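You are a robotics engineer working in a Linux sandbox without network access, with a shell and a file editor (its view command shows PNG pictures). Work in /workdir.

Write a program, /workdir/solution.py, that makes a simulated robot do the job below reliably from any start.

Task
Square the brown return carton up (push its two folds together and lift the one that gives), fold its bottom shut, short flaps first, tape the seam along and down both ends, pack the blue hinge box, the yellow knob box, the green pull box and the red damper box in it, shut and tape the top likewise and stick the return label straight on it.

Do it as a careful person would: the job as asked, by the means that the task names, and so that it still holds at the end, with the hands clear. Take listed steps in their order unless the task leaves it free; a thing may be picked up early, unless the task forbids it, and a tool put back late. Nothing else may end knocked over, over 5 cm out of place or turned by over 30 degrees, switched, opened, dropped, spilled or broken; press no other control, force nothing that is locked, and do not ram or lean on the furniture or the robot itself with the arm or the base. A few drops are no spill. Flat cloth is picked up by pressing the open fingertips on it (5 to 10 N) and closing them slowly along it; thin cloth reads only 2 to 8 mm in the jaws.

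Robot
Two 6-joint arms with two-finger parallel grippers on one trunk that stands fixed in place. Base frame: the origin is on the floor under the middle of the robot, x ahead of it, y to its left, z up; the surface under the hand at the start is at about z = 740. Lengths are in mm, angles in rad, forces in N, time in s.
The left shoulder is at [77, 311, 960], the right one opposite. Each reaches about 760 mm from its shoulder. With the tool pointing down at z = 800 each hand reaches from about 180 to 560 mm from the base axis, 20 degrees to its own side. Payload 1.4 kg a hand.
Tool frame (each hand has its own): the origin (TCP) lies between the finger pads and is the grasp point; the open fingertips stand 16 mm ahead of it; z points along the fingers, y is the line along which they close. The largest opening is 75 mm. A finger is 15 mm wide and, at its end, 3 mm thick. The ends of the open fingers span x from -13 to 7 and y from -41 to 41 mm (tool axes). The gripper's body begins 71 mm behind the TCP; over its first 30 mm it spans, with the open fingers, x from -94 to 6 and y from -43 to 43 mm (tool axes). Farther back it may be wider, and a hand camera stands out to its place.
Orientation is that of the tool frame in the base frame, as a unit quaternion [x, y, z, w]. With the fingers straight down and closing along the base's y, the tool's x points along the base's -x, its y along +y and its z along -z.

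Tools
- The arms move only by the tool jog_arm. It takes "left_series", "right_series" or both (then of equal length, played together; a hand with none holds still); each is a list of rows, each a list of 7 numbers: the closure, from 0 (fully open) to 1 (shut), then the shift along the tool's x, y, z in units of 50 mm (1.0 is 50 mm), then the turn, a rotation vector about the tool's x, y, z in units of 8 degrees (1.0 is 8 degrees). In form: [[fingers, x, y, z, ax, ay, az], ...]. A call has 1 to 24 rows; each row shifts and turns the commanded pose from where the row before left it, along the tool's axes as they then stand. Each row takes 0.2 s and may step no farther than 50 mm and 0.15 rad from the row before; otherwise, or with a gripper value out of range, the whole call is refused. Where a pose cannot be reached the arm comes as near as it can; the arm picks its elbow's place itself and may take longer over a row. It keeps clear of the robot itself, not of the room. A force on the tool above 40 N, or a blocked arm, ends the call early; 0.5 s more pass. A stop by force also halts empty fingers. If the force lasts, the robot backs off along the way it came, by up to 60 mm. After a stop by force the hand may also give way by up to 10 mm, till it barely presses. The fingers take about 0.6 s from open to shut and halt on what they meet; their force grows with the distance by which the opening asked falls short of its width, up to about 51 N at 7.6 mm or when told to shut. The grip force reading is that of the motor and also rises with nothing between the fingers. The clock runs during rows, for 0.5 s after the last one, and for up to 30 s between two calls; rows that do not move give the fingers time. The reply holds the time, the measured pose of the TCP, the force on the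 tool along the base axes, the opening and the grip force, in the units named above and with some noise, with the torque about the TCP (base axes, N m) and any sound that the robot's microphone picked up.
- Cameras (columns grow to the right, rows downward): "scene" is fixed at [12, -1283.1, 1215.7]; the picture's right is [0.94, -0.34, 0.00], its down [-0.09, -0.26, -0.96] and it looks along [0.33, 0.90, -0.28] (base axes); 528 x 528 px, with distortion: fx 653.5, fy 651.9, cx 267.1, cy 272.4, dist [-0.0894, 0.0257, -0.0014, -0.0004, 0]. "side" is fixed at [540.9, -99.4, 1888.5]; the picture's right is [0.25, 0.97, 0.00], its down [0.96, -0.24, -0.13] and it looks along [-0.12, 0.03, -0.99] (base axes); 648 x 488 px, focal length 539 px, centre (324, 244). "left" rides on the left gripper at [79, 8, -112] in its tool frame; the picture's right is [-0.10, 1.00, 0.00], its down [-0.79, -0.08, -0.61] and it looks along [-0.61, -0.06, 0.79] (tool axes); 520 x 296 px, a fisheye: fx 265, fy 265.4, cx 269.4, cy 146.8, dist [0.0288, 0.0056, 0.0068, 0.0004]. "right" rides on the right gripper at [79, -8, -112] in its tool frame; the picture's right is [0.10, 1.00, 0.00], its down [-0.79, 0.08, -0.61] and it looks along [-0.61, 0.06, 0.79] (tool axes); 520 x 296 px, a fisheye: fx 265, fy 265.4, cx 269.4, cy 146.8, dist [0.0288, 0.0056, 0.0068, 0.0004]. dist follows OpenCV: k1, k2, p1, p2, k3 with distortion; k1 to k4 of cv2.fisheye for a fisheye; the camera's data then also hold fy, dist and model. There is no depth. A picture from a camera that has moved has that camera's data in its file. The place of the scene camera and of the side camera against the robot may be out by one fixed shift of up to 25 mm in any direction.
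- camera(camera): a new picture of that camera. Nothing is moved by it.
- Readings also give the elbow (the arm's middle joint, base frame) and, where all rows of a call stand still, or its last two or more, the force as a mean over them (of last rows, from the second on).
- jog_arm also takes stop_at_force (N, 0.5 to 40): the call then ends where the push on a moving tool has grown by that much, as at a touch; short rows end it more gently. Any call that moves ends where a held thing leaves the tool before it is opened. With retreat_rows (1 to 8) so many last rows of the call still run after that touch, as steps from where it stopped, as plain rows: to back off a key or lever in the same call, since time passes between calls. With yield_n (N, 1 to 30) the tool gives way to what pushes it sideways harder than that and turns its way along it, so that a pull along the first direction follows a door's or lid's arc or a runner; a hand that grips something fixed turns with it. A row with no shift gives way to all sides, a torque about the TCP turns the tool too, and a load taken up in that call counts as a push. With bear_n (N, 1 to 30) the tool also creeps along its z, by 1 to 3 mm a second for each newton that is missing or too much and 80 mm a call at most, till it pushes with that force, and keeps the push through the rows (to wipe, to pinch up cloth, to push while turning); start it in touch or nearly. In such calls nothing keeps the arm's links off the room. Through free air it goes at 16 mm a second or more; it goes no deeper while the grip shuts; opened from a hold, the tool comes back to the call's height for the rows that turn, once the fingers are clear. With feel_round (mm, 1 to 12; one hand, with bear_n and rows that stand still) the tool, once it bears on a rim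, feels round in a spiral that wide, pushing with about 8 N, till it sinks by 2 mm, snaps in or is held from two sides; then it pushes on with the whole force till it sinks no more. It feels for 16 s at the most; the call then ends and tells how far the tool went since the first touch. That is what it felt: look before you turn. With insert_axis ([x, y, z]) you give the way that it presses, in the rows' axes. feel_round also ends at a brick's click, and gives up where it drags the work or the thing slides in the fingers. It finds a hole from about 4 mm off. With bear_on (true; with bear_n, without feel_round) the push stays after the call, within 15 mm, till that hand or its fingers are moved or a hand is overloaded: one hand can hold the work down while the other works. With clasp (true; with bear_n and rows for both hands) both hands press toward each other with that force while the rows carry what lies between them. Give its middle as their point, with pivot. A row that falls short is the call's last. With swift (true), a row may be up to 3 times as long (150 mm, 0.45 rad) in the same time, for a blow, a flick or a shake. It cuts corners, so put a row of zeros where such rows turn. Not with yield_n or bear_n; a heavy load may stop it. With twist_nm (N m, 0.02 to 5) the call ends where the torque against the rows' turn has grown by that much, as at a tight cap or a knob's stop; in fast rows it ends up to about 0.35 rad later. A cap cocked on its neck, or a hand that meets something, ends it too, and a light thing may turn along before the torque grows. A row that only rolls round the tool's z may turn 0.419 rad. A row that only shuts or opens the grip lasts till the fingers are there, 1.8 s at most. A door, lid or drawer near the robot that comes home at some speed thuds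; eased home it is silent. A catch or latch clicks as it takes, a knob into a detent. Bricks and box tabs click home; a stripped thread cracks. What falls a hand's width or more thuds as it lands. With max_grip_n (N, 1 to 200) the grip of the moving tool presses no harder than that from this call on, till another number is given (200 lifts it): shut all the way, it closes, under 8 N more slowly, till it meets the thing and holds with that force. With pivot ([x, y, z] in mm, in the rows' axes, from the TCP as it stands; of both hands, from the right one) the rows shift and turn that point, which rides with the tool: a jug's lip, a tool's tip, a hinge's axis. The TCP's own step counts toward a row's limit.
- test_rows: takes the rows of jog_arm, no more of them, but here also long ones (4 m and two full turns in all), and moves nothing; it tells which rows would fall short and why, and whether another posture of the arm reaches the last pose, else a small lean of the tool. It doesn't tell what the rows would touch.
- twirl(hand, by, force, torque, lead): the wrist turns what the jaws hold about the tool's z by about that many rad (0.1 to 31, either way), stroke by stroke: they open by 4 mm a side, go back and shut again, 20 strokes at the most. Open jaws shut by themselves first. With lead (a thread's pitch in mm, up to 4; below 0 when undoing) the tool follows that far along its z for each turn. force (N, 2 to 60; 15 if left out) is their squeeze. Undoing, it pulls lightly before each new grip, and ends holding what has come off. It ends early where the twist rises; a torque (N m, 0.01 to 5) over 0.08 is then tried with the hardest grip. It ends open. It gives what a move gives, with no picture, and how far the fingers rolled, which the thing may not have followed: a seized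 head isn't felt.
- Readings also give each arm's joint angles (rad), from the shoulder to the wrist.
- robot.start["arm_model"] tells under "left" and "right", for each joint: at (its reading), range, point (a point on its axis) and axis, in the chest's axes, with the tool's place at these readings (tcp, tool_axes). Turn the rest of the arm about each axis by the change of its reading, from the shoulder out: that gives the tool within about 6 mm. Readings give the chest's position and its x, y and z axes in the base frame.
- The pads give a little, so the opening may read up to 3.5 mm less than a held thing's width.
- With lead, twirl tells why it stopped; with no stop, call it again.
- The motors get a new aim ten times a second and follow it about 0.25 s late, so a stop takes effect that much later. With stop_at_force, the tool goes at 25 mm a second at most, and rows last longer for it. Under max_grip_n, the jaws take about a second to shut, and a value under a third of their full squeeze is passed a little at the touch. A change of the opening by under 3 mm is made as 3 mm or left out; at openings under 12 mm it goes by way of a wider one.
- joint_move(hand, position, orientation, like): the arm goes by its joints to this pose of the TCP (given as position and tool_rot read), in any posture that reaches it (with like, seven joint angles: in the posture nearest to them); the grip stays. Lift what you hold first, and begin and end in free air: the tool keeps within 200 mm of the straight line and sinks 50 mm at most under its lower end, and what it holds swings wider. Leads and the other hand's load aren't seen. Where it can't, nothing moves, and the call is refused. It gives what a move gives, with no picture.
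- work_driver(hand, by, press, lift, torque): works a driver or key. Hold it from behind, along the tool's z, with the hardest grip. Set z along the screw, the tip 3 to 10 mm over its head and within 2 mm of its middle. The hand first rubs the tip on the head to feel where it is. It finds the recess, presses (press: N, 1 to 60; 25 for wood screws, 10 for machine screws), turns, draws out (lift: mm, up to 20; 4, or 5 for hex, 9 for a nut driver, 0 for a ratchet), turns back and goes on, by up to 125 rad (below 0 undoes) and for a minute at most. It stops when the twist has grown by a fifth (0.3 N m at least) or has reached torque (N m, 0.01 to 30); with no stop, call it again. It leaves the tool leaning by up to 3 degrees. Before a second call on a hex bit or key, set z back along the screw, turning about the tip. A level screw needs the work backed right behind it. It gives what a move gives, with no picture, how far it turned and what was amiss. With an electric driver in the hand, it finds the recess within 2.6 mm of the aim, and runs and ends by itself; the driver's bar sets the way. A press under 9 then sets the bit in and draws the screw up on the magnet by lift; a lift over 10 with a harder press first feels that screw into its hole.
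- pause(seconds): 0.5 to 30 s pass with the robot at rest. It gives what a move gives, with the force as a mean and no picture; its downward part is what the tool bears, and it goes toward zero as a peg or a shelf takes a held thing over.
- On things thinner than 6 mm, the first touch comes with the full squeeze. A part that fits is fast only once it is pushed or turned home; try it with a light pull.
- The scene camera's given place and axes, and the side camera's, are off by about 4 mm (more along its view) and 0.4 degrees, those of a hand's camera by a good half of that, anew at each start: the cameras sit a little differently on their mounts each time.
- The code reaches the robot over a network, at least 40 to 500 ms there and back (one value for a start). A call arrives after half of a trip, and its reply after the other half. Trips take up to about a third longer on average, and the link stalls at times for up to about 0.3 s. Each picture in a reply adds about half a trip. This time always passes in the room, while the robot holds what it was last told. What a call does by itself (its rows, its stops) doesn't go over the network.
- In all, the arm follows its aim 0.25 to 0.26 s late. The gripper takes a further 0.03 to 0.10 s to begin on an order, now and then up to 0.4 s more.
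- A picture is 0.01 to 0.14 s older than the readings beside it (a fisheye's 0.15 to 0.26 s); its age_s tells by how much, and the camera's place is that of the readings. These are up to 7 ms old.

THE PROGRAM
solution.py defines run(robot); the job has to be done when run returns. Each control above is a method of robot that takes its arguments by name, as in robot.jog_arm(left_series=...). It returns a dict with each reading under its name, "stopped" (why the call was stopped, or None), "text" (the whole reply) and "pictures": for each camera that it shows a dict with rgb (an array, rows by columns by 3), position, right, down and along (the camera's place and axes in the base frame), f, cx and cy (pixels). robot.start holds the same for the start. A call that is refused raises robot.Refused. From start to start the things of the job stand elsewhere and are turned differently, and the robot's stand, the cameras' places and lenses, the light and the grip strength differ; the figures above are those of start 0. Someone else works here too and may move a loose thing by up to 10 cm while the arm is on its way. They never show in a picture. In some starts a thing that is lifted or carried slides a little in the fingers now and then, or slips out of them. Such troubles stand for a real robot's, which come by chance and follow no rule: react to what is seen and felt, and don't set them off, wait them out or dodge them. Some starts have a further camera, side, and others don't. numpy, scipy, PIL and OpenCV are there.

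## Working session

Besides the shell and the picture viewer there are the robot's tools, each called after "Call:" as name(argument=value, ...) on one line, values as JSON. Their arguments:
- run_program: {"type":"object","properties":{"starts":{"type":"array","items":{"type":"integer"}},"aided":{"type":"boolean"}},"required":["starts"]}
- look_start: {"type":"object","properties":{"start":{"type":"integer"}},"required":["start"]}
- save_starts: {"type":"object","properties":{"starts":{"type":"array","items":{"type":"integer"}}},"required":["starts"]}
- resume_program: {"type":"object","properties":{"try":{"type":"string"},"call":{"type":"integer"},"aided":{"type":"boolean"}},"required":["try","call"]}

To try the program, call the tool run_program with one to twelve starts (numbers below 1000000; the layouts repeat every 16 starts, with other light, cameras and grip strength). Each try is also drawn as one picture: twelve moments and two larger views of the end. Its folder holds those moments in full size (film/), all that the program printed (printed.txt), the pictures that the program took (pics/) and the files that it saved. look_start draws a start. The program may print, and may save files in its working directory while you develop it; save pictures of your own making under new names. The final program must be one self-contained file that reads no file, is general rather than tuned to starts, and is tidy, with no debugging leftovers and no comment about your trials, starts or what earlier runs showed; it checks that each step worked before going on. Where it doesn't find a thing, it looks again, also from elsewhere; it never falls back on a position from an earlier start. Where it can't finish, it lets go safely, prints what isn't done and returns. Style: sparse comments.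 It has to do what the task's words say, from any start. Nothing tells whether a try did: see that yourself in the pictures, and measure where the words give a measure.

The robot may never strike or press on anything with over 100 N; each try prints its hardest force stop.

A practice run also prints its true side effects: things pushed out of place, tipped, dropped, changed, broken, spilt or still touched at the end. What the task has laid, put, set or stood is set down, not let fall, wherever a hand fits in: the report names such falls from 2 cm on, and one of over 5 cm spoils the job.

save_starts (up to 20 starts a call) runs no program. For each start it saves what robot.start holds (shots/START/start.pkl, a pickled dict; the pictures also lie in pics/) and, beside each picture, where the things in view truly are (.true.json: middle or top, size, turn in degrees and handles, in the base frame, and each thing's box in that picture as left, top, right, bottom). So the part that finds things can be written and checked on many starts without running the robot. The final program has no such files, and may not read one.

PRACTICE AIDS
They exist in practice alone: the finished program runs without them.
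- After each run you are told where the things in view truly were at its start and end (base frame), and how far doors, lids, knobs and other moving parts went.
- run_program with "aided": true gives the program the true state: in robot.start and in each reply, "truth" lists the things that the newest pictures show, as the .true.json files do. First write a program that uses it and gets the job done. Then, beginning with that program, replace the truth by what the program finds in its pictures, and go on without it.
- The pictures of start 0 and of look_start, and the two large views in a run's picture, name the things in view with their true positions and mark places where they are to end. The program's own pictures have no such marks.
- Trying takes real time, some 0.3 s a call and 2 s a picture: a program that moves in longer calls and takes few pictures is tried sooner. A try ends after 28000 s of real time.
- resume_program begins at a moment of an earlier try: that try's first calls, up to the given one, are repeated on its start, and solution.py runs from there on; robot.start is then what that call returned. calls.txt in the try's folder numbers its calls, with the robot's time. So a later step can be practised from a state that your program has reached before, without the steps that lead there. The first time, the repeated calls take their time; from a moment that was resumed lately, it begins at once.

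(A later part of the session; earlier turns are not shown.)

```bash
cd /workdir && cat src/h_job.py
```

```text
# ---------------------------------------------------------------- the job

LOW_TIP, PIN_TIP = vec(0, -39, 16), vec(0, -3, 15)
SLOTS = {'green': (-31, 12, 7), 'blue': (29, 12, 7), 'red': (-31, 12, 37), 'yellow': (29, 12, 45)}
LEG, END = 58, HALF_L + ROLLER_RADIUS
ALOFT = Aim(vec(330, 560, 1150), down(35, 50))
TAPE_SPOTS = [place(445, y, TABLE, yaw) for y, yaw in ((-85, 5), (-75, 6), (-65, 7), (-55, 7.5))]
PACK_SPOT = place(412, 30, TABLE, 7)
SHUT = (90,), (90,)


class Job(Eyes):
    def achieve(self, work, done, lack):
        for _ in range(3):
            work()
            if done():
                return
        raise Trouble(lack)

    def press(self, arm, aim, force):
        """Comes down on aim and tells the height at which it bears."""
        self.go(arm, aim, aim.push(-force * Z), step=4)
        return arm.pose(aim.at)[2]

    # laying the flat carton ready

    def flat_room(self, poses, *skip, beside=0):
        """The room round the flat carton at each x, y and yaw of its middle, with some more beside its left fold."""
        face = vec(*product(np.linspace(-186 - beside, 186, 13), np.linspace(-127, 127, 8), [6]))
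        points = np.array([place(x, y, TABLE, yaw)(face) for x, y, yaw in poses])
        return np.min([distance(points, block).min(1) for block in self.blocks('carton', *skip)]
                      + [self.inside_table(points.mean(1)) - 80], 0)

    def flat_merit(self, pose, *skip):
        """Above 0 where the carton can be squared; larger is better."""
        x, y, yaw = pose
        middle = place(x, y, TABLE, yaw)
        flat = Place(middle(-75, 0, 0), middle.R)
        merit = min(520 - x, y + 60, 150 - y, 2 * (15 - abs(yaw + 90)), self.flat_room(vec(pose), *skip, beside=50)[0] + 6,
                    self.inside_table(flat(0, -127, 0)) - 20)
        if merit < -15:
            return merit - 100
        return min(merit, self.ease(self.right, [self.lifter(flat, 0, 0).by(30 * flat.R[:, 0])], 0, ['carton', 'table', *skip]) + 5,
                   self.ease(self.left, [self.pin(flat, -142, 0), self.pin(flat, -119, 0, 25)], 1, ['carton', 'table', *skip]))

    def drag(self, start, end):
        """Slides the flat carton with a fingertip of each hand pressed on it."""
        spots = [place(x, y, TABLE + 9, yaw) for x, y, yaw in ramp(start, start, end, step=(8, 8, 3))]

        def touches(arm, x, y, swing, some=slice(None)):
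            lean = np.interp(max(norm((spot(x, y, 0) - arm.base)[:2]) for spot in (spots[0], spots[-1])), (420, 660), (0, 45))
            return [Aim(spot(x, y, 0), down(heading(spot(x, y, 0) - arm.base) + swing * arm.sign, lean), vec(4, 0, 16))
                    for spot in spots[some]]

        def rate(option):
            paths = {arm: touches(arm, sign * option[0], sign * option[1], option[2], slice(None, None, max(len(spots) // 3, 1)))
                     for arm, sign in zip(self.arms, (1, -1))}
            uncrossed = min(a.point[1] - b.point[1] for a, b in zip(*paths.values()))
            return min(uncrossed, *[self.ease(arm, [a], 1, ['carton', 'table'], [b]) for arm in self.arms
                                    for a, b in zip(paths[arm], paths[self.other(arm)])])

        x, y, swing = choose(product((-150, 150, -110, 110, -60, 60), (0, 80, -80, 100), (0, -30)), rate, 25, 5, 'to slide the carton')
        paths = {arm: touches(arm, sign * x, sign * y, swing) for arm, sign in zip(self.arms, (1, -1))}
        self.rest(self.right)
        for arm, path in paths.items():
            self.travel(arm, path[0].by(40 * Z), 1)
        self.move({arm: [path[0].by(4 * Z), path[0].push(-5 * Z)] for arm, path in paths.items()}, step=12)
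        self.move({arm: [b.push(2.5 * unit(b.point - a.point) - 5 * Z) for a, b in zip(path, path[1:])] for arm, path in paths.items()})
        self.note('drag', I(start), I(end), x, y, swing); self.st('dragged', *self.arms)
        self.move({arm: [path[-1].push(-5 * Z), path[-1], path[-1].by(50 * Z)] for arm, path in paths.items()}, step=15)

    def lay_ready(self):
        """Slides the flat carton to where both hands can work on it."""
        for tries in range(8):
            flat = self.find('carton', *self.arms)
            now = vec(*flat(75, 0, 0)[:2], wrap(flat.yaw + 90) - 90)
            if self.flat_merit(now) > -2 * tries:
                return
            goals = sorted(product(range(425, 510, 10), range(-40, 145, 10), range(-99, -80, 3)),
                           key=lambda goal: norm(goal - now) + 4 * abs(goal[2] + 90))
            goal = choose(goals, self.flat_merit, 15, -np.inf, 'to square the carton')
            if self.flat_merit(goal) < 5:
                goal = choose(sorted(goals, key=lambda goal: goal[1]), lambda goal: self.flat_merit(goal, *BOXES), 12, 0,
                              'to square the carton')
                self.make_room(place(*goal[:2], TABLE, goal[2]).block((-250, -145, 0), (200, 145, 1)))
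            nodes = np.vstack([now, goal, (now + goal) / 2 + self.random.uniform(-1, 1, (150, 3)) * (90, 120, abs(now - goal)[2] / 2 + 5)])
            for skip in ((), BOXES):
                need = min(8, *self.flat_room(nodes[:2], *skip)) - 3
                path = shortest(nodes, vec(.1, .1, .35), lambda poses: self.flat_room(poses, *skip) > need)
                if path is not None:
                    break
            else:
                raise Trouble('there is no way to slide the carton')
            self.drag(now, now + (path[1] - now) * min(1, 45 / (abs(path[1] - now)[2] + 1)))
        raise Trouble('the flat carton does not slide into place')

    # squaring

    @staticmethod
    def pin(flat, y, z, lean=0):
        return Aim(flat(0, y, z), flat.R @ turn(Y, -lean) @ down(0, 0, 35), PIN_TIP)

    @staticmethod
    def lifter(flat, angle, off=3, force=2):
        wall = Place(flat(110, -105, 0), flat.R @ turn(Y, -angle))
        return Aim(wall(np.interp(angle, (0, 50), (140, 128)), 0, -off), flat.R @ down(90, 0, 42), LOW_TIP,
                   force * wall.R[:, 2] - max(cos(angle), 0) * flat.R[:, 0])

    def pin_flat(self, flat):
        """Sets the left fingertips on the ledge of the lower bottom flap."""
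        left = self.left
        self.travel(left, self.pin(flat, -142, 40), 1)
        self.check_stayed('carton', *self.arms)
        self.go(left, self.pin(flat, -142, 10), step=15)
        floor = self.press(left, self.pin(flat, -142, 0), 2) - TABLE
        pressed = self.press(left, self.pin(flat, -142, 0), 8)
        self.go(left, self.pin(flat, -142, 0), self.pin(flat, -142, floor + 9), self.pin(flat, -136, floor + 5), step=3)
        self.settle(left)
        self.go(left, self.pin(flat, -119, floor + 5), step=3)
        self.note('pin free', left.pose(PIN_TIP)[2] - TABLE - floor)
        return self.press(left, self.pin(flat, -119, floor + 3), 8) - pressed

    def square(self):
        left, right = self.arms
        self.lay_ready()
        flat = self.places['carton']
        under = self.lifter(flat, 0, 0, 0).push(NONE).by(4 * flat.R[:, 1])
        outside = under.by(26 * flat.R[:, 0])
        self.travel(right, outside.by(60 * Z), 0)
        ledge = self.pin_flat(flat)
        self.note('ledge', ledge)
        self.go(right, outside.by(12 * Z), step=20)
        floor = self.press(right, outside, 2) - TABLE
        self.go(right, outside.by((floor + 5) * Z), outside.by((floor + 1.5) * Z), step=3)
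        self.settle(right)
        self.go(right, under.by((floor + 1.5) * Z), step=4)
        self.note('floor', floor); self.st('under', right)
        flat = Place(flat(0, 4, floor), flat.R)
        self.go(right, *[self.lifter(flat, a) for a in range(4, 105, 5)], step=8)
        held = left.aim.about(PIN_TIP + 6 * X)
        leaning = held._replace(R=turn(flat.R[:, 1], -25) @ held.R)
        self.go(left, leaning, swing=4)
        self.go(right, *[self.lifter(flat, a, force=3) for a in range(110, 136, 5)], step=12)
        self.tell()
        self.wait(20)
        self.go(right, *[self.lifter(flat, a, 8, 0) for a in range(135, 60, -10)], self.lifter(flat, 55, 25, 0), step=15)
        loose = leaning.push(NONE)
        self.go(left, loose, loose.by(5 * Z), loose.by(flat.R @ vec(0, -25, 20)), step=12)
        self.carton_lies(place(*flat.p, flat.yaw + 90), LEGS)
        self.find_lying(LEGS)

    # turning the carton over

    def pinch_flap(self, length, spot):
        """Pinches the lying carton's upper flap; gives the arm and its way to tip the carton onto spot."""
        lying = self.carton
        first, last = lying((length + FLAP) / 2, 0, 0), spot(-HALF_W, 0, 0)

        def lifting(pitch, arm, slant, y):
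            part, aside, lift, bend = (np.interp(pitch, (0, 20, 35, 45, 70, 80, 90), column) for column in (
                (0, .18, .4, .55, 1, 1, 1), (0, 0, 0, .1, 1, 1, 1), (0, 0, 20, 35, 35, 12, 0), (15, 8, 5, 5, 5, 0, 0)))
            R = turn(Z, lying.yaw + aside * wrap(spot.yaw - lying.yaw)) @ turn(Y, pitch)
            edge = first + lying.R @ ((last - first) @ lying.R * (part, aside, 0)) + lift * Z
            hinge = Place(edge + R @ vec(-length, y * arm.sign, 155), R @ turn(Y, bend))
            return Aim(hinge(28 - FLAP, 0, 0), hinge.R @ turn(Z, -slant * arm.sign) @ frame(X, arm.sign * Y))

        def way(grip):
            return [lifting(0, *grip).back(70).by(-15 * Z)] + [lifting(pitch, *grip) for pitch in range(0, 91, 5)]

        grip = choose(product(self.arms[::-1], (35, 45, 25, 55), (20, 40)), lambda grip: self.ease(grip[0], way(grip), 1, ['carton']),
                      15, -8, 'to stand the carton up')
        arm, aims = grip[0], way(grip)
        self.rest(self.other(arm))
        self.travel(arm, aims[0], .2)
        self.go(arm, aims[1].by(-12 * Z), aims[1], step=10)
        self.grip(arm, 1)
        self.st('pinched', arm)
        return arm, aims

    def stand_up(self, length, spot):
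        for _ in range(3):
            arm, aims = self.pinch_flap(length, spot)
            if arm.opening > 1.5:
                break
            self.grip(arm, .2)
            self.go(arm, aims[1].by(-12 * Z), aims[0], step=14)
            self.find_lying(length)
        else:
            raise Trouble('the carton cannot be got hold of')
        self.go(arm, *aims[2:], step=14, swing=5)
        self.grip(arm, .5)
        self.go(arm, arm.tipped(aims[-1].back(72).by(8 * Z), 22), step=14)
        self.carton_stands(spot, length, FLAP)
        self.find_rim(length)

    def clamp(self, middle, spot, gap, force, load=NONE):
        """Aims for a fingertip of each hand on the carton's two short walls."""
        return {arm: Aim(middle + spot.R[:, 1] * arm.sign * (HALF_L + gap), spot.R @ down(0, 12, -50 * arm.sign),
                         vec(6, -3 * arm.sign, 15), load - spot.R[:, 1] * arm.sign * force) for arm in self.arms}

    def carry(self, clamps, step):
        self.move({arm: [clamp[arm] for clamp in clamps] for arm in self.arms}, step=step)

    def close_in(self, middle, spot, force):
        for arm, aim in self.clamp(middle, spot, 35, 0).items():
            self.travel(arm, aim, 1)
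        self.carry([self.clamp(middle, spot, 4, 0), self.clamp(middle, spot, 0, force)], 8)

    def tip_over(self):
        """Clamps the carton between two fingertips and lets it swing over its far edge, away from the robot."""
        self.find_rim(LEGS, *SHUT)
        spot = self.carton
        edge = choose(range(385, 300, -10), lambda x: distance(
            spot([(x - spot.p[0] + BASE + FLAP, y, 0) for y in (-HALF_L, HALF_L)]), self.room['card'][0]).min(),
            15, -np.inf, 'to tip the carton') - spot.p[0]

        def middle(x, tilt):
            return spot(x * X + turn(Y, tilt) @ vec(-HALF_W - 48, 0, 145))

        self.close_in(middle(HALF_W, 0), spot, 7)
        self.st('clamp', *self.arms)
        self.carry([self.clamp(middle(HALF_W, tilt), spot, 0, 7) for tilt in (2, 4, 7, 10, 14, 18, 22)]
                   + [self.clamp(middle(edge, 22), spot, 0, 7)], 14)
        self.carry([self.clamp(middle(edge, tilt), spot, 0, 7, -.8 * Z) for tilt in range(24, 91, 3)], 12)
        self.carry([self.clamp(middle(edge, 90), spot, gap, 0) for gap in (0, 35)], 12)
        self.carton_lies(Place(spot(edge + (BASE + FLAP) / 2, 0, 0), spot.R), BASE)
        self.find_lying(BASE)

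    def shift(self, goal, height):
        """Slides the standing carton between two fingertips."""
        start, z, drag = self.carton, (100 if height == LEGS else 82), (.3 if height == LEGS else 1.3)
        self.close_in(start(0, 0, z), start, 5)
        spots = [place(x, y, TABLE, yaw) for x, y, yaw in ramp(*[(*s.p[:2], s.yaw) for s in (start, goal)], step=(10, 10, 1.5))]
        self.carry([self.clamp(spot(0, 0, z), spot, 0, 5, drag * unit(goal.p - start.p)) for spot in spots], 12)
        self.follow({arm: [aim] * 4 for arm, aim in self.clamp(goal(0, 0, z), goal, 0, 5).items()}, free=True, most=3)
        self.st('shifted', *self.arms)
        self.carry([self.clamp(goal(0, 0, z), goal, gap, 0) for gap in (0, 35)], 12)
        self.carton_stands(goal, height, 2 * self.room['carton'][0][1][2] - height)

    def stand_at(self, goal, height, slack=1):
        """Sees to it that the carton stands close to goal."""
        for _ in range(4):
            off = np.r_[goal.local(self.carton.p)[:2], self.carton.yaw - goal.yaw]
            self.note('off', off)
            if (np.abs(off) < slack * vec(12, 15, 2.5)).all():
                break
            self.shift(goal, height)
            self.find_rim(height, [self.flaps[1::2].mean()], [self.flaps[::2].mean()])

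    # flaps

    def fold_short(self, height):
        """Bends the short flaps far enough in for them to stay level; the left one may meet the contents."""
        self.stand_at(self.tape_spot, height, 3 if height == LEGS else 1.5)
        rim, most = self.rim(height), {self.left: 152 if height == LEGS else 100, self.right: 152}

        def pusher(arm, angle, off=0, force=0):
            hinge = flap(rim, LEFT if arm is self.left else RIGHT, angle)
            lean, early = np.interp(angle, (0, 100, 150), (50, 35, 26)), np.interp(angle, (25, 95), (1, 0))
            R = rim.R @ turn(Y, -30 * early) @ down(-90 * arm.sign, lean) @ turn(Z, -90 * early * arm.sign)
            return Aim(hinge(CARD + off + 2 * cos(angle), 0, 60), R, TIP, -force * hinge.R[:, 0])

        for arm in self.arms:
            self.travel(arm, pusher(arm, 0, 45), 1)
        self.move({arm: [pusher(arm, 0, 8)] for arm in self.arms}, step=15)
        self.move({arm: [pusher(arm, min(a, most[arm]), 0, np.interp(a, (0, 20, 130, 150), (0, 3, 3, 5)))
                         for a in range(0, 153, 8)] for arm in self.arms}, step=12)
        self.st('short', *self.arms); self.tell()
        self.wait(25)
        self.move({arm: [pusher(arm, min(a, most[arm]), off) for a, off in ((140, 2), (110, 8), (95, 12), (95, 50))]
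                   for arm in self.arms}, step=14)
        self.move({arm: [arm.tipped(arm.aim.by(50 * arm.sign * rim.R[:, 1] + 55 * Z), 10)] for arm in self.arms})
        self.tell()
        self.find_rim(height, (90, 60, 0))

    def long_pusher(self, arm, height, angle, y, off=0, force=0):
        hinge = flap(self.rim(height), FAR if arm is self.left else NEAR, angle)
        return Aim(hinge(CARD + off + 4 * cos(angle), y, 58), self.carton.R @ down(-90 * arm.sign, 45), TIP, -force * hinge.R[:, 0])

    def crease_long(self, height):
        """Folds the near flap and bends the far one in; each hand in turn keeps the carton in place."""
        left, right = self.arms
        rim = self.rim(height)

        def pinch(angle, moment=0):
            hinge = flap(rim, FAR, angle)
            return Aim(hinge(CARD / 2, 78, 48), hinge.R @ down(-90, 55), torque=-moment * rim.R[:, 1])

        astride = Aim(rim(HALF_W - 12, 66, -1), rim.R @ down(-90, 50), vec(6, 0, 16))
        self.travel(left, astride.by(rim.R @ vec(7, 20, 100)), .5)
        self.travel(right, self.long_pusher(right, height, 0, -45, 45), 1)
        self.go(left, astride.by(rim.R @ vec(7, 12, 40)), astride.by(7 * rim.R[:, 0]).push(-1.5 * Z), step=12)
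        left.closure = 1 - 26 / OPENING
        self.move({left: [astride.push(-1.5 * Z)], right: [self.long_pusher(right, height, 0, -45, 2)]}, step=10)
        self.follow({left: [astride] * 4})
        self.st('astride', *self.arms); self.tell()
        angles = range(0, 91, 5)
        force = {a: np.interp(a, (0, 10, 30, 60), (0, 7, 7, 5)) for a in angles}
        self.follow({left: [astride.push(-force[a] * cos(a) * rim.R[:, 0]) for a in angles],
                     right: [self.long_pusher(right, height, a, np.interp(a, (50, 90), (-45, -10)), 0, force[a]) for a in angles]},
                    gain=.5)
        self.st('near', *self.arms); self.tell()
        self.move({left: [astride], right: [self.long_pusher(right, height, 90, -10, 0, 14)]})
        self.go(left, pinch(0), step=12)
        self.grip(left, 1)
        self.go(left, *[pinch(a, min(.45, a * .04)) for a in range(0, 71, 10)], step=8, swing=4)
        self.tell()
        self.go(left, pinch(55, .25), pinch(36), step=8, swing=4)
        self.grip(left, .7)
        self.st('rolled', left); self.tell()
        self.go(left, pinch(36).back(25).by(rim.R @ vec(0, 10, 45)), step=15)
        left.closure = 1
        self.go(left, self.long_pusher(left, height, 30, 65, 25).by(25 * Z), self.long_pusher(left, height, 30, 45, 15))

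    def fold_long(self, height):
        """Presses the long flaps down for long enough that they stay well bent."""
        left, right = self.arms
        self.stand_at(self.tape_spot, height, 2.5)
        if self.flaps[::2].min() < 20:
            self.crease_long(height)
        else:
            self.travel(right, self.long_pusher(right, height, 30, -10, 25), 1)
            self.travel(left, self.long_pusher(left, height, 30, 45, 25), 1)
            self.go(right, *[self.long_pusher(right, height, a, -10, 0, max(a - 48, 0) / 3) for a in range(30, 91, 10)], step=8)
        self.go(left, *[self.long_pusher(left, height, a, 45, 0, np.clip((a - 40) / 4, 0, 9)) for a in range(30, 91, 10)], step=8)
        self.st('far', *self.arms); self.tell()
        self.wait(10)
        self.move({arm: [self.long_pusher(arm, height, a, y, off) for a, off in ((90, 0), (75, 0), (60, 3), (40, 25))]
                   for arm, y in ((left, 45), (right, -10))}, step=12)
        self.move({arm: [arm.aim.back(50)] for arm in self.arms})
        self.carton_stands(self.carton, height, 55)
        self.tell()
        self.find_rim(height, (90,), (52, 33, 0))
```

```bash
cd /workdir && cat src/i_tape.py src/j_pack.py
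```

```text
    # the tape gun

    def take_gun(self, grip):
        right = self.right
        self.travel(right, grip.on(self.find('gun', right)).by(80 * Z), .2)
        aim = grip.on(self.check_stayed('gun', right))
        self.go(right, aim, step=15)
        self.settle(right)
        self.grip(right, 1)
        self.st('gun', right)
        if abs(right.opening - 22) > 5:
            raise Miss('the gun was missed')
        hub = self.hub()
        right.hold(*grip.load)
        del self.room['gun']
        self.go(right, aim.by(90 * Z), step=12)
        return hub

    def hub(self):
        """Where the right camera sees the red hub of the held gun."""
        tone = self.look(self.right).tone[:100]
        return tone[..., 1] - tone[..., 2] > .4

    def lay_gun(self, grip, gun):
        right = self.right
        aim = grip.on(gun)
        self.travel(right, aim.by(70 * Z), pace=.7)
        self.go(right, aim.by(12 * Z), step=20)
        self.go(right, aim.by(-2 * Z), step=4)
        right.hold()
        self.go(right, aim)
        self.grip(right, .2)
        self.go(right, aim.by(80 * Z), step=25)
        self.enter('gun', gun)

    def move_gun(self, gun):
        def work():
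            self.take_gun(self.carry_grip)
            self.lay_gun(self.carry_grip, gun)
        self.handle(self.right, 'gun', work)

    def gun_room(self, gun, keep=()):
        """How freely the gun would lie there."""
        balls = gun(GUN_BALLS[:, :3])
        return min(min((distance(balls, b) - GUN_BALLS[:, 3]).min() for b in [*self.blocks('gun'), *keep]),
                   (self.inside_table(balls) + (30, 20, 10, 0, -10, -40, 0, 30, 60)).min())

    def park_gun(self):
        """Lays the gun down turned, clear of the work, so that it can be taken with the camera toward its nose."""
        right = self.right
        self.gun_home = self.places['gun']
        self.carry_grip = grip = choose([GunGrip(-66, lean, False) for lean in (10, 20, 30)], lambda g: self.ease(
            right, [g.on(self.gun_home).by(z * Z) for z in (0, 90)], .2, ['gun'], tips=False), 12, -10, 'to take the gun')
        self.tape_spot = choose(TAPE_SPOTS, lambda spot: distance(spot(0, -END - 20, 60), self.room['feeder'][0]), 45, 0, 'to tape')
        keep = [self.tape_spot.block((-105, -135, 0), (150, 260, 200))]

        def rate(gun):
            room = self.gun_room(gun, keep)
            aims = [g.on(gun).by(z * Z) for g in (grip, TAPING) for z in (0, 90)]
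            return room - 100 if room < 0 else min(room, self.ease(right, aims, .2, ['gun', 'table']))

        spots = sorted(product(range(200, 560, 10), range(-640, -200, 20), (*range(-140, -20, 10), *range(40, 130, 10))),
                       key=lambda s: norm(vec(*s) - (330, -400, -80)))
        self.gun_park = choose((place(x, y, GUN_HEIGHT, yaw) for x, y, yaw in spots), rate, 18, 2, 'to lay the gun aside')
        self.note('park', self.gun_park.p, self.gun_park.yaw)
        self.move_gun(self.gun_park)

    def roll(self, top, *rows, hold=None):
        """Rolls through rows of y, z, steepness, facing and force; the left hand may hold against it."""
        paths = {self.right: [TAPING.rolling(top, *row) for row in ramp(*rows, step=(9, 7, 3, 30, 2.5))]}
        if hold:
            paths[self.left] = [hold.push(hold.force - .5 * aim.force) for aim in paths[self.right]]
        self.follow(paths, free=True)
        self.note('roller', I(top.local(self.right.pose(TAPING.roller))), rows[-1], self.right.pull, self.left.pull)

    def start_tape(self, height):
        """Holds the flaps shut and tapes up the right end and onto the seam."""
        left, right = self.arms
        self.stand_at(self.tape_spot, height)
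        rim = self.rim(height)

        def raise_gun():
            hub = self.take_gun(TAPING)
            self.travel(right, TAPING.rolling(rim, -220, 200 - height, 70), pace=.7)
            change = (hub ^ self.hub()).sum() / (hub.sum() + 1)
            self.note('hub', hub.sum(), round(change, 2))
            if change > .3:
                self.lay_gun(TAPING, self.gun_park)
                raise Miss('the gun slid in the fingers')

        self.handle(right, 'gun', raise_gun)

        def flatten(z, force=0):
            return Aim(rim(0, 10, z), rim.R @ down(-90, 45), vec(4, 0, 16), -force * Z)

        self.travel(left, flatten(80), .25)
        self.go(left, flatten(40), flatten(25, 8), step=8)
        left.closure = .5
        self.go(left, flatten(CARD, 14), flatten(CARD, 18), step=6)
        self.st('flattened', left); self.tell('red tape gun')
        if self.miss(left)[2] < -14:
            self.go(left, flatten(CARD), flatten(80), step=10)
            self.lay_gun(TAPING, self.gun_park)
            raise Miss('the flaps do not go down')
        self.carton_stands(self.carton, height, CARD)
        top = Place(rim(0, 0, CARD), rim.R)
        self.travel(right, TAPING.rolling(top, -END - 25, -LEG + 30, 80), pace=.7)
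        return top

    def first_leg(self, top):
        self.roll(top, (-END - 25, -LEG + 30, 80, -90, 0), (-END - 10, -LEG, 80, -90, 0), (-END - 3, -LEG, 80, -90, 0),
                  (-END, -LEG, 80, -90, 6.5), (-END, -12, 80, -90, 6.5), (-END, -4, 80, -90, 1), (-END, 16, 80, -90, 0),
                  (-HALF_L + 12, 16, 78, 0, 0), (-HALF_L + 12, 13, 78, 0, 0), (-HALF_L + 12, 12, 78, 0, 12), (-75, 12, 70, 0, 12))

    def tape_seam(self, top):
        left = self.left
        self.go(left, left.aim.push(NONE), left.aim.push(NONE).by(top.R @ vec(0, 60, 40)))
        self.travel(left, ALOFT, 1)
        self.roll(top, (-75, 12, 70, 0, 12), (20, 12, 55, 0, 11), (HALF_L - 8, 12, 30, 0, 10), (HALF_L - 5, 12, 28, 0, 0),
                  (END, 14, 20, 45, 0), (END + 5, 0, 15, 90, 0))

    def end_tape(self, top):
        """Tapes down the left end while the left hand holds the carton, and cuts."""
        left, right = self.arms

        def way(steep):
            return [TAPING.rolling(top, END, z, steep) for z in (-10, -LEG)]

        low = choose(range(0, 26, 5), lambda steep: self.ease(right, way(steep), skip=['carton']), 8, -8, 'to end the tape')
        self.roll(top, (END + 5, 0, 15, 90, 0), (END + 5, -10, low, 90, 0))
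        holds = [Aim(top(x, y, 0), down(yaw, lean, side), vec(3, 0, 16)) for y, yaw, lean, side, x in product(
            (20, -20), (-10, -40), (45, 35, 55), (0, -20), (0, 40))]
        hold = choose(holds, lambda a: min(3 * left.reach(a, a.by(30 * Z)), self.gaps(
            left, left.joints(a.by(-30 * Z)), 1, ['carton'], way(low)).min()), 50, 25, 'to hold the carton')
        self.note('hold', top.local(hold.point), I(hold.R[:, 2] * 100))
        self.travel(left, hold.by(35 * Z))
        self.go(left, hold.by(3 * Z), step=12)
        self.follow({left: [hold.push(-force * Z) for force in (3, 7, 11, 11)]}, free=True)
        self.st('hold', left); self.tell('red tape gun'); self.call('camera', camera='scene')
        self.roll(top, (END + 5, -10, low, 90, 0), (END, -10, low, 90, 1), (END, -12, low, 90, 7),
                  (END, -LEG, low, 90, 7), (END, -LEG, low, 90, 0), hold=hold.push(-11 * Z))
        self.st('hold', left); self.tell('red tape gun'); self.call('camera', camera='scene')
        self.go(left, hold, hold.by(35 * Z))
        self.travel(left, ALOFT)

    def cut_tape(self, top):
        self.go(self.right, TAPING.rolling(top, END + 6, -LEG, 30), TAPING.rolling(top, END + 25, -LEG + 10, 55),
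                TAPING.rolling(top, END + 90, 30, 55), step=15, swing=5)

    def tape(self, height):
        top = self.start_tape(height)
        self.first_leg(top)
        self.tape_seam(top)
        self.end_tape(top)
        self.cut_tape(top)
        self.handle(self.right, 'gun', lambda: 'gun' in self.room or self.lay_gun(TAPING, self.gun_park))
        self.find_rim(height, *SHUT)

    def return_gun(self):
        self.move_gun(self.gun_home)

    # packing

    def box_grips(self, name, box):
        """Ways to grip the box across its width, the plainest first, each as the tool's place in the box's frame."""
        length, width, height = BOXES[name]
        options = sorted(product((0, 10, 20, 30, 40, 48), (0, -8, 8), (0, .5)), key=lambda option: np.abs(option) @ (1, 4, 15))
        for (lean, side, off), flip in product(options, (0, 180)):
            R = turn(Z, flip)
            tip = R @ vec(-off * (length / 2 - 18), 0, max(height / 2 - 20, 9 + abs(side) / 2 - height / 2))
            yield Aim(box(tip), box.R @ R @ down(0, lean, side), TIP), max(1 - (width + 24) / OPENING, 0), lean == side == off == 0

    def box_room(self, name, box, *skip):
        """How freely the box would lie there."""
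        length, width, _ = BOXES[name]
        spine = box(np.outer((-1, 0, 1), X) * (length - width + 10) / 2)
        return min(self.inside_table(spine).min(), *[distance(spine, b).min() for b in self.blocks(name, *skip)]) - width / 2

    def take_box(self, name, box, aim, closure):
        """Grips and lifts the box; tells where it sits in the hand."""
        left, size = self.left, BOXES[name]
        self.travel(left, aim.by(45 * Z).back(10), closure)
        seen = self.check_stayed(name, left)
        box, aim = seen, aim.carried(box, seen)
        self.go(left, aim.by(16 * Z).back(14), step=15)
        self.settle(left)
        self.st('over', left)
        self.go(left, aim, step=10)
        self.st('down', left)
        self.grip(left, 1, 14)
        self.st('box', left)
        if abs(left.opening - size[1]) > 12:
            raise Miss(f'the {name} box was missed')
        hand = left.pose
        held = Place(hand.local(box.p), hand.R.T @ box.R)
        balls = [(*held(x, 0, 0), size[1] / 2) for x in np.linspace(-1, 1, 4) * (size[0] - size[1] + 10) / 2]
        left.hold(1.2, held.p, balls)
        del self.room[name]
        self.go(left, aim.by(45 * Z), step=12)
        return held

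    def release_box(self, size):
        self.left.hold()
        self.grip(self.left, max(1 - (size[1] + 8) / OPENING, 0))

    def bring_near(self, name, box, aim, closure):
        """Moves the box to where the hand can take it from straight above."""
        left, size = self.left, BOXES[name]
        tool = Place(box.local(aim.point), box.R.T @ aim.R)

        def grip_at(spot):
            return Aim(spot(tool.p), spot.R @ tool.R, TIP)

        def rate(spot):
            aims = [grip_at(spot), Aim(spot(0, 0, size[2] / 2 - 20), down(heading(-grip_at(spot).R[:, 0])), TIP)]
            room = self.box_room(name, spot) - 12
            return room - 100 if room < 0 else min(room, self.ease(left, aims, closure, [name, 'table']))

        ahead = 180 * (tool.R[0, 0] > 0)
        spots = [Place(left.base * (1, 1, 0) + turn(Z, a) @ vec(r, 0, box.p[2]), turn(Z, a + ahead))
                 for r, a in product(range(280, 470, 20), range(-40, 80, 5))]
        spot = choose(sorted(spots, key=lambda s: norm(s.p - box.p)), rate, 15, 0, f'to set the {name} box down')
        self.take_box(name, box, aim, closure)
        self.travel(left, grip_at(spot).by(40 * Z), pace=.7)
        self.go(left, grip_at(spot).by(-1 * Z), step=8)
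        self.release_box(size)
        self.go(left, left.aim.by(45 * Z).back(10), step=15)
        self.enter(name, spot)

    def rake(self, name, box):
        """Hooks the fingertips over the box's far edge and draws it nearer."""
        left, size = self.left, BOXES[name]
        bearing = heading(box.p - left.base)
        slant = wrap(box.yaw + 90 - bearing, 180)
        across, toward = turn(Z, bearing + slant) @ X, turn(Z, bearing + slant / 2) @ -X

        def stroke(way, lean, part):
            hook = Aim(box.p + across * (size[1] / 2 + 14) + Z * (size[2] / 2 - 14 / np.tan(rad(lean))),
                       down(bearing + part * slant, lean), vec(7, 0, 16))
            drawn = hook.by(toward * way)._replace(R=down(bearing + part * slant, max(lean - way / 5, 45)))
            return [hook.by(25 * Z + 25 * toward), hook.by(12 * Z), hook.push(-2 * Z), drawn.push(-2 * Z), drawn.by(40 * Z)]

        def rate(option):
            room = self.box_room(name, Place(box.p + toward * option[0], box.R), 'work')
            return min(room + 5, self.ease(left, stroke(*option), .6, [name, 'work'], tips=False))

        aims = stroke(*choose(product((100, 70, 40), (45, 50, 55, 60, 64), (1, .5, 0)), rate, 3, -6, f'to draw the {name} box nearer'))
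        self.note('rake', round(norm(aims[3].point - aims[2].point)), I(aims[0].R[:, 2] * 100))
        self.travel(left, aims[0], .6)
        self.go(left, aims[1], step=10)
        self.settle(left)
        self.go(left, *aims[2:], step=9)

    def put_in(self, name, held, slot):
        left, size = self.left, BOXES[name]
        spot = self.carton
        R = spot.R @ turn(Y, -6 * np.sign(slot[0])) @ turn(X, 1) @ turn(Z, -90 if held.R[0, 0] < 0 else 90) @ held.R.T

        def over(z):
            return left.tipped(Aim(spot(*slot[:2], z + size[2] / 2), R, held.p), np.interp(z, (120, 200), (0, 10)))

        self.travel(left, over(BASE + FLAP + 35), pace=.7)
        self.go(left, over(BASE + FLAP - 20), step=15)
        self.settle(left)
        self.go(left, over(120), over(slot[2] + 25), step=14)
        self.settle(left)
        self.go(left, over(slot[2] + 1), step=6)
        self.st('in', left); self.tell(name)
        self.release_box(size)
        self.go(left, over(120), step=20)
        self.dump('inside', [self.look(left)], box=name)
        self.go(left, over(BASE + FLAP + 35), step=20)
        self.tell(name)

    def get_ready(self, name):
        """Turns and moves the box until it is out of the way and can be taken from above; gives that grip."""
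        left = self.left
        for _ in range(7):
            box = self.find(name, left)
            grip = next((g for g in self.box_grips(name, box) if left.reach(g[0], g[0].by(45 * Z)) > 2
                         and self.ease(left, [g[0]], g[1], [name, 'table', 'work']) > 0), None)
            self.note(name, I(box.p), round(box.yaw), grip and (I(grip[0].R[:, 2] * 100), grip[2]))
            if grip is None:
                self.rake(name, box)
            elif grip[2] and not self.in_the_way(name):
                return box, grip[0], grip[1]
            else:
                self.bring_near(name, box, *grip[:2])
        raise Trouble(f'the {name} box cannot be got hold of')

    def in_the_way(self, name):
        length, width, _ = BOXES[name]
        spine = self.places[name](np.outer((-1, 0, 1), X) * (length - width + 10) / 2)
        return any(distance(spine, block).min() < width / 2 + 10 for block in self.room.get('work', ()))

    def make_room(self, block, every=False):
        """Takes the boxes out of block, the nearest first."""
        self.rest(self.right)
        self.room['work'] = [block]
        try:
            for name in sorted(BOXES, key=lambda name: norm(self.places[name].p - self.left.base)):
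                if every or self.in_the_way(name):
                    self.handle(self.left, name, lambda: self.get_ready(name))
        finally:
            del self.room['work']

    def pack(self, name):
        self.stand_at(PACK_SPOT, BASE, 2.5)
        self.rest(self.right)
        self.handle(self.left, name, lambda: self.put_in(name, self.take_box(name, *self.get_ready(name)), SLOTS[name]))
        self.find_rim(BASE)
```

```bash
cd /workdir && cat src/k_label.py src/m_work.py; cat mk.py sol_aid.py dev.py; cat lg mm
```

```text
    # the label

    @staticmethod
    def label_grip(label, slant, pitch=33, y=-42, z=0):
        return Aim(label(0, y, z), label.R @ turn(X, -pitch) @ turn(Z, 90 + slant) @ frame(X, Y), TIP)

    def peeling(self, label, slant, pitch):
        return [self.label_grip(label, slant, pitch, y, z) for y, z in ((-80, 3), (-42, 3), (-52, 10), (-75, 30), (-100, 95))]

    def laying(self, label, slant):
        return [self.label_grip(label, slant, 33, y, z) for y, z in ((-28, 90), (-15, 70), (-22, 55), (-30, 40), (-36, 22), (-39, 7))]

    @staticmethod
    def label_place(carton):
        return Place(carton(-33, 0, BASE + CARD), carton.R)

    @staticmethod
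    def fed_label(feeder):
        return Place(feeder(0, -26, 75), feeder.R)

    def last_stand(self):
        """Slides the shut carton to where it is clear of the gun's place and the label can be laid."""
        right, label, balls = self.right, self.fed_label(self.places['feeder']), self.gun_home(GUN_BALLS[:, :3])
        self.peel = choose(sorted(product(range(-30, 51, 10), (25, 30, 35, 40)), key=lambda grip: abs(grip[0]) + 2 * grip[1]), lambda grip: self.ease(
            right, self.peeling(label, *grip), .6, ['feeder', 'gun', 'carton'], tips=False), 10, -5, 'to take the label')

        def rate(spot):
            block = spot.block((-HALF_W, -HALF_L, 0), (HALF_W, HALF_L, BASE))
            return min((distance(balls, block) - GUN_BALLS[:, 3]).min() - 35, distance(label.p, block) - 150,
                       self.ease(right, self.laying(self.label_place(spot), self.peel[0]), 1, ['carton', 'gun']))

        spots = [place(430, y, TABLE, yaw) for yaw in (0, -10, -20) for y in range(-20, 161, 20)]
        spot = choose(spots, rate, 12, -20, 'for the carton')
        self.note('last stand', self.peel, I(spot.p), round(spot.yaw))
        self.stand_at(spot, BASE)

    def take_label(self):
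        right = self.right
        feeder = self.find('feeder', right)
        label = self.find_label(self.views, self.fed_label(feeder))
        if label is None:
            raise Trouble('there is no label on the feeder')
        slant = self.peel[0]
        pitch = choose(range(25, 46, 5), lambda pitch: self.ease(right, self.peeling(label, slant, pitch), .6, ['feeder'], tips=False),
                       10, -10, 'to take the label')
        aims = self.peeling(label, slant, pitch)
        self.travel(right, aims[0], .6)
        self.check_stayed('feeder', right)
        self.settle(right)
        self.go(right, aims[1], step=10)
        self.grip(right, 1)
        self.go(right, *aims[2:], step=8)
        hanging = Place(aims[-1].point, label.R @ turn(X, -pitch - 14))
        right.hold(balls=[(*right.pose.local(hanging(x, y, 0)), 20) for x, y in product((-22, 22), (10, 45, 85))])

    def lay_label(self):
        """Holds the label over its place, straightens it by the other hand's camera and lays it on, far end first."""
        left, right = self.arms
        spot, slant = self.label_place(self.carton), self.peel[0]
        self.travel(right, self.laying(spot, slant)[0], pace=.6)
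        self.settle(right)
        right.hold()
        self.room['label'] = [spot.block((-45, -50, 0), (45, 60, 105))]
        label = self.find_label(self.circle(left, spot(0, 0, 60), 4, 230, 320, 15), Place(spot(0, 0, 62), spot.R), 42)
        del self.room['label']
        if label is None:
            raise Miss('the label was missed')
        change = turn(Z, wrap(spot.yaw - label.yaw))
        aims = self.laying(Place(spot.p + change @ (spot.p - label.p) * (1, 1, 0), change @ spot.R), slant)
        self.go(right, aims[0], step=4, swing=1)
        self.settle(right)
        self.go(right, *aims[1:], step=6)
        self.tell('return label')
        tack = self.dabs(spot, [15], 1)[0]
        self.travel(left, tack.by(40 * Z), 1)
        self.go(left, tack.by(8 * Z), step=15)
        self.press(left, tack, 6)
        self.grip(right, .85)
        self.go(right, *[aims[-1].by(spot.R @ vec(0, y, z)) for y, z in ((-23, 3), (-41, 13), (-50, 45))], step=5)
        self.go(left, tack, tack.by(12 * Z), step=8)
        self.tell('return label')

    def dabs(self, label, places, closure):
        """Aims for the left fingertips, side by side, at places along the label."""
        def way(lean):
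            return [Aim(label(0, y, 0), label.R @ down(-90, lean), vec(4, 0, 16)) for y in places]

        return way(choose((25, 35, 15, 45), lambda lean: self.ease(self.left, way(lean), closure, ['carton']), 12, -5, 'to press the label'))

    def stick_label(self):
        left, right = self.arms
        self.handle(right, 'feeder', lambda: (self.take_label(), self.lay_label()))
        self.rest(right)
        spot = self.label_place(self.carton)
        dabs = self.dabs(spot, range(48, -49, -12), .4)
        self.travel(left, dabs[0].by(20 * Z), .4)
        self.go(left, *[aim for dab in dabs for aim in (dab.by(8 * Z), dab, dab.push(-11 * Z), dab, dab.by(8 * Z))], dabs[-1].by(40 * Z))
        self.find_rim(BASE, *SHUT)
        spot = self.label_place(self.carton)
        label = self.find_label(self.views, spot)
        self.tell('return label')
        if label is None or abs(wrap(label.yaw - spot.yaw)) > 6:
            raise Trouble('the label does not lie straight')

    # the whole job

    def square_up(self):
        self.handle(self.left, 'carton', self.square)
        if abs(self.shear) > 12:
            raise Trouble('the carton springs back')

    def shut_short(self, height):
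        self.achieve(lambda: self.fold_short(height), lambda: True, 'the short flaps spring back')

    def shut_long(self, height):
        self.achieve(lambda: self.fold_long(height), lambda: True, 'the long flaps spring back')

    def seal(self, height):
        self.achieve(lambda: self.tape(height), lambda: self.tape_shown(height) > -.7, 'the tape does not hold')

    def clear_packing_spot(self):
        self.make_room(PACK_SPOT.block((-100, -130, 0), (100, 170, 1)), True)

    def steps(self):
        return [('survey', self.survey), ('parked', self.park_gun), ('square', self.square_up),
                ('stood', lambda: self.stand_up(LEGS, self.tape_spot)), ('short', lambda: self.shut_short(LEGS)),
                ('long', lambda: self.shut_long(LEGS)), ('taped', lambda: self.seal(LEGS)), ('cleared', self.clear_packing_spot),
                ('tipped', self.tip_over), ('open', lambda: self.stand_up(BASE, PACK_SPOT)),
                *[(name, lambda name=name: self.pack(name)) for name in BOXES],
                ('short2', lambda: self.shut_short(BASE)), ('long2', lambda: self.shut_long(BASE)),
                ('taped2', lambda: self.seal(BASE)), ('freed', self.last_stand), ('gun', self.return_gun),
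                ('label', self.stick_label), ('rest', lambda: self.rest(*self.arms))]
import glob,sys
src=''.join(open(f).read() for f in sorted(glob.glob('/workdir/src/[a-y]_*.py')))
open('/workdir/prog.py','w').write(src+'\nI=lambda v: np.round(v).astype(int)\n')
import sys; sys.path.insert(0,'/workdir')
from aid import *
def main(b): b.take(b.robot.start); b.work()
def run(robot): guard(Aid(robot),main)
"""Development harness: logging, checkpoints, truth."""
import sys,pickle,os,glob,time,traceback
sys.path.insert(0,'/workdir')
import prog
from prog import *
np.set_printoptions(precision=1,suppress=True,linewidth=200)
I=lambda v: np.round(v).astype(int)
CAL={12:[-1.1,.14,.6,.95,-1.82,.4, .1,-.1,1.1,1.2,1.3,-4.8]}
STD=[h+'_'+k for h in ('left','right') for k in ('position','tool_rot','wrist_force','torque','opening','gripper_force','joint angles','elbow')]+['stopped','clock','chest position','chest axes','text','pictures','truth','sound']
NAME={'carton':'carton','gun':'red tape gun','feeder':'label feeder','label':'return label','blue':'blue hinge box','yellow':'yellow knob box','green':'green pull box','red':'red damper box'}
def shell_truth(T,h,lying):
    m=(T['carton']['centre']+T['back wall']['centre'])/2; yaw=wrap(T['carton']['yaw']+90,180); c=place(*m[:2],0,yaw)
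    if lying: c=Place(c(-(76-(h-101))/2,0,0),c.R)
    end='bottom' if h==LEGS else 'top'; A=[]
    for side in (FAR,LEFT,NEAR,RIGHT):
        dirn=c.R@turn(Z,side)@X
        if lying: A.append(0); continue
        k=max((k for k in T if k.endswith(end+' flap')),key=lambda k:(T[k]['centre']-m)@dirn); A.append(T[k]['now'])
    o=c.local(T['back wall']['centre'])-c.local(T['carton']['centre']); o=o*np.sign(o[2 if lying else 0])
    return np.r_[c.p[:2],yaw,deg(np.arcsin(np.clip(o[1]/153.5,-1,1))),A]
class Dev:
    n=0; W=place(0,0,0);  quiet=False; clock=0; keep=False
    def say(s,*a):
        with open('log.txt','a') as f: print(*a,file=f)
    def note(s,*a): s.say(f'[{s.n} {s.clock:.0f}s]',*a)
    def call(s,control,**args):
        r=super().call(control,**args); s.n+=1; s.clock=r.get('clock',s.clock); s.take(r)
        if control=='camera' and s.keep:
            c=dict(r['pictures'][args['camera']]); c.update(cam=args['camera'],n=s.n,truth=r.get('truth'))
            pickle.dump(c,open(f'shot_{s.n:04d}_{c["cam"]}.pkl','wb'))
        extra=[f'{k[:70]}: {str(v)[:110]}' for k,v in r.items() if k not in STD and not any(w in k for w in ('allow a turn','taken','mean force','stops so far','stopped in')) and control!='camera']
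        if extra or r.get('stopped'): s.note(r.get('stopped') or '',*extra)
        return r
    def take(s,r):
        if not hasattr(s,'T'): s.T={}
        for t in r.get('truth') or []:
            t=dict(t)
            for k in ('centre','top','pivot','handles'):
                if k in t: t[k]=s.W(np.array(t[k],float))
            if 'yaw' in t: t['yaw']=round(t['yaw']+s.W.yaw,1)
            s.T[t['name'].replace('brown return ','').replace('carton ','')]=t
    def st(s,tag,*arms):
        for a in arms: s.note(tag,a.name[0],I(a.pose(a.aim.at)),'miss',I(s.miss(a)),I(deg(rotvec(a.aim.R@a.pose.R.T))),'F',I(a.force),'o',round(a.opening))
    def tell(s,*names,cam='scene',tag=''):
        if not s.T: return
        if cam: s.keep=True; s.call('camera',camera=cam); s.keep=False
        c=s.T['carton']; o=f"{tag} carton {I(c['centre'])} yaw {c['yaw']:.0f} tilt {c['tilt']} |"
        for n,t in sorted(s.T.items()):
            if 'now' in t and n!='back wall' and abs(t['now'])>.9: o+=' '+''.join(w[0] for w in n.split()[:2])+' %.0f'%t['now']
        for n in names:
            n=next((k for k in s.T if k.startswith(n+' ') and k.endswith('box')),n)
            if n in s.T: o+=f" | {n} {I(s.T[n]['centre'])} {s.T[n].get('yaw')} {s.T[n].get('tilt')}"
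        s.note(o)
    def save(s,name):
        s.wait(.5); d={k:v for k,v in s.__dict__.items() if k!='robot'}
        pickle.dump(d,open(f'ck_{name}.pkl','wb')); s.note('CHECKPOINT',name)
    def load(s,run,name):
        s.__dict__.update(pickle.load(open(glob.glob(f'/workdir/runs/{run}*/ck_{name}.pkl')[0],'rb')))
    def align(s):
        if not s.T: return
        ns=['carton',*BOXES]; A=np.array([s.places[n].p[:2] for n in ns]); B=np.array([s.T[NAME[n]]['centre'][:2] for n in ns])
        k=norm(A-B,axis=1)<30; A,B=A[k],B[k]
        a,b=A-A.mean(0),B-B.mean(0); th=deg(np.arctan2(np.sum(b[:,0]*a[:,1]-b[:,1]*a[:,0]),np.sum(a*b)))
        s.W=Place(np.r_[A.mean(0),0]-turn(Z,th)@np.r_[B.mean(0),0],turn(Z,th)); T=list(s.T.values()); s.take(dict(truth=T))
        s.note('survey',I(s.W.p),round(th,1),*[f'{n} {s.err(n,s.places[n])} q{q*100:.0f}' for n,q in zip(LOOKS,s.qualities)])
    def err(s,n,spot):
        t=s.T.get(NAME[n])
        return I(np.r_[(spot.p-t['centre'])[:2],wrap(spot.yaw-t['yaw'],180 if n in BOXES else 360)]) if t else ''
    def report(s,name,views,spot,q):
        s.note('found',name,I(np.r_[spot.p[:2],spot.yaw]),'err',s.err(name.split()[0],spot),f'q{q*100:.0f}'); s.dump(name,views)
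    def report_shell(s,views,x,q,h,lying,shorts,longs):
        s.note('shell',I(x),'err',I(x-shell_truth(s.T,h,lying)) if 'back wall' in s.T else '',f'q{q*100:.0f}')
        s.dump('lying' if lying else 'rim',views,height=h,short=shorts[0],long=longs[0],shorts=shorts,longs=longs,x=x,q=q)
    def report_label(s,views,x,q):
        s.note('label',I(x),'err',s.err('label',place(x[0],x[1],0,x[2])),f'q{q*100:.0f}'); s.dump('label',views,x=x)
    def dump(s,name,views,**k):
        for v in views: v.__dict__.pop('tone',None)
        pickle.dump(dict(views=views,T=s.T,room=s.room,places=s.places,table=s.table,carton=getattr(s,'carton',None),**k),open(f'views_{s.n:04d}_{name.replace(" ","_")}.pkl','wb'))
def guard(job,f):
    try: f(job)
    except Exception: job.note(traceback.format_exc()[-900:])
#!/usr/bin/env python3
# lg run from to [grep]
import sys,re,glob
for d in sorted(glob.glob(f'/workdir/runs/{sys.argv[1]}*')):
    L=open(d+'/log.txt').read().split('\n'); a,b=sys.argv[2:4]; g=sys.argv[4] if len(sys.argv)>4 else '.'
    i=next((i for i,l in enumerate(L) if l.endswith('CHECKPOINT '+a)),-1 if a=='-' else None)
    if i is None: continue
    j=next((j for j,l in enumerate(L) if j>i and l.endswith('CHECKPOINT '+b)),len(L)); print('==',d.split('/')[-1])
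    for l in L[i+1:j]:
        if l and not l.startswith(' ') and re.search(g,l): print(re.sub(r'\[ ','[',re.sub(r' +',' ',re.sub(r'^\[(\d+) \d+s\]',r'\1',l)))[:150])
#!/bin/bash
# mm first last layouts...
export OMP_NUM_THREADS=1 OPENBLAS_NUM_THREADS=1; a=$1; b=$2; shift 2; cd /workdir
echo $@ | tr ' ' '\n' | xargs -P2 -I{} sh -c "timeout 280 python3 mock.py $a $b {} > v/m{} 2>&1"; for l in $@; do cat v/m$l; done | sed 's/  */ /g; s/\[ /[/g'
```

```bash
cd /workdir && cat mock.py aid.py ed.py; python3 mk.py; ./mm parked long 0 15
```

```text
"""Kinematic stand-in: runs the job on believed places, reports reach and collision trouble."""
from aid import *
import inspect,t7
class Mock(Aid):
    t=0; verbose=1
    def __init__(s,lay):
        r=t7.R(); r.start=pickle.load(open('shots/0/start.pkl','rb')); super().__init__(r); s.bad=[]
        fs=[f for f in sorted(glob.glob('runs/*/ck_survey.pkl')) if int(f.split('start')[1].split('/')[0])%16==lay]; f=f'v/ck{lay}.pkl'
        if not fs and not os.path.exists(f):
            arms,V,T,s0=pickle.load(open(f'runs/077_start{lay+16}/survey.pkl','rb'))
            for v in V: v.past_arms=v.free
            s.arms=s.left,s.right=arms; s.room['unseen']=[]; s.take_stock(V); pickle.dump({k:v for k,v in s.__dict__.items() if k!='robot'},open(f,'wb'))
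        s.__dict__.update(pickle.load(open(fs[-1] if fs else f,'rb'))); s.T={}
    def note(s,*a):
        if s.verbose>1 or a[0] in os.environ.get('N','').split(','): print('  ',*a)
    def st(s,*a,**k): pass
    tell=save=dump=look=st
    def check_stayed(s,n,*a): return s.places[n]
    def hub(s): return np.ones(3,bool)
    def take_gun(s,g): s.right.opening=22; return super().take_gun(g)
    def call(s,c,**a): s.t+=a.get('seconds',.3); return {}
    def flag(s,m):
        fr=[f for f in inspect.stack() if f.function not in ('flag','play','move','go','follow','grip','settle','roll','press','travel','route','rest')][0]
        m=f'{fr.function}:{fr.lineno} {m}'
        if m not in s.bad[-3:]: s.bad.append(m); s.verbose and print('  ',m)
    def play(s,paths,**o):
        n=max(map(len,paths.values())); s.t+=.2*n+.8*(n//24+1); worst={}
        for i in range(n):
            for arm,p in paths.items():
                a=arm.aim=p[min(i,len(p)-1)]; arm.aim_q=q=arm.joints(a); arm.told_q=q-arm.error(q); arm.told=Place(*arm.chain(arm.told_q,True)[:2]); arm.sent=arm.told
            for arm in paths:
                q=arm.aim_q; names=[k for k,b in s.room.items() for _ in b]+['shoulder','other']; g=s.gaps(arm,q); g[list(FINGER_ENDS)]+=8
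                if len(arm.balls): g[-len(arm.balls):,names.index('table')]+=40
                vals={'reach':(arm.leeway(q)-1,I(deg(q)))}
                for k in set(names)-{'carton','work',*([s.busy] if hasattr(s,'busy') else [])}: c=g[:,[n_==k for n_ in names]]; vals[k]=(c.min()-{'robot':4,'other':15}.get(k,0),c.min(1).argmin())
                for k,v in vals.items():
                    if v[0]<worst.get((arm.name,k),(-.5,))[0]: worst[arm.name,k]=v
        if worst: s.flag(' '.join(f'{a[0]}/{k} {v[0]:.0f} {v[1]}' for (a,k),v in worst.items()))
    def route(s,arm,goal,skip):
        names=[k for k,b in s.room.items() if k not in skip for _ in b]+['shoulder','other']
        g=s.gaps(arm,np.array([arm.q,goal]),skip=skip)
        for e in (0,1):
            for j,k in enumerate(names):
                if g[e,:,j].min()<0: s.flag(f'travel {arm.name} {("starts","ends")[e]} in {k} {g[e,:,j].min():.0f} ball {g[e,:,j].argmin()}')
        return super().route(arm,goal,skip)
    def find(s,n,*arms): s.busy=n; s.rest(*arms); return s.places[n]
    def drag(s,a,b): super().drag(a,b); m=place(*b[:2],TABLE,b[2]); s.enter('carton',Place(m(-75,0,0),m.R))
    def sight_carton(s,h,lying,shorts=(0,),longs=(0,)): s.rest(*s.arms); s.shear=0; s.flaps=vec(longs[0],shorts[0],longs[0],shorts[0]); s.views=[]; return s.carton
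    def find_label(s,v,spot,droop=0): return spot
    def pinch_flap(s,*a):
        r=super().pinch_flap(*a); r[0].opening=3; return r
    def take_box(s,n,*a): s.left.opening=BOXES[n][1]; return super().take_box(n,*a)
    def rake(s,n,b):
        super().rake(n,b); s.enter(n,Place(s.left.aim.point*(1,1,0)+b.p*Z-40*unit((b.p-s.left.base)*(1,1,0)),b.R))
if __name__=='__main__':
    for lay in map(int,sys.argv[3:]):
        print('layout',lay); m=Mock(lay); m.verbose=int(os.environ.get('V',1))
        try: m.work(sys.argv[1],sys.argv[2])
        except Trouble as e: print('   TROUBLE',e,[f.name for f in traceback.extract_tb(sys.exc_info()[2])][2:5])
from dev import *
class Aid(Dev,Job):
    def work(s,first='survey',last=None):
        S=s.steps(); names=[n for n,_ in S]
        for n,f in S[names.index(first):names.index(last)+1 if last else None]:
            f()
            if n=='survey': s.align()
            s.save(n)
def sub(p,*pairs):
    p='/workdir/'+p; s=open(p).read()
    for a,b in zip(pairs[::2],pairs[1::2]):
        assert s.count(a)==1,(p,a,s.count(a)); s=s.replace(a,b)
    open(p,'w').write(s)
layout 0
 crease_long:1441 l/reach -9 [-25 59 14 80 127 50]
layout 15
 crease_long:1418 l/reach -1 [-22 54 22 76 133 51]
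 crease_long:1441 l/reach -9 [-26 59 14 81 128 50]
 fold_long:1458 l/reach -9 [-25 57 14 83 128 51]
 sight_carton:48 l/reach -3 [-21 53 20 82 126 48]
```

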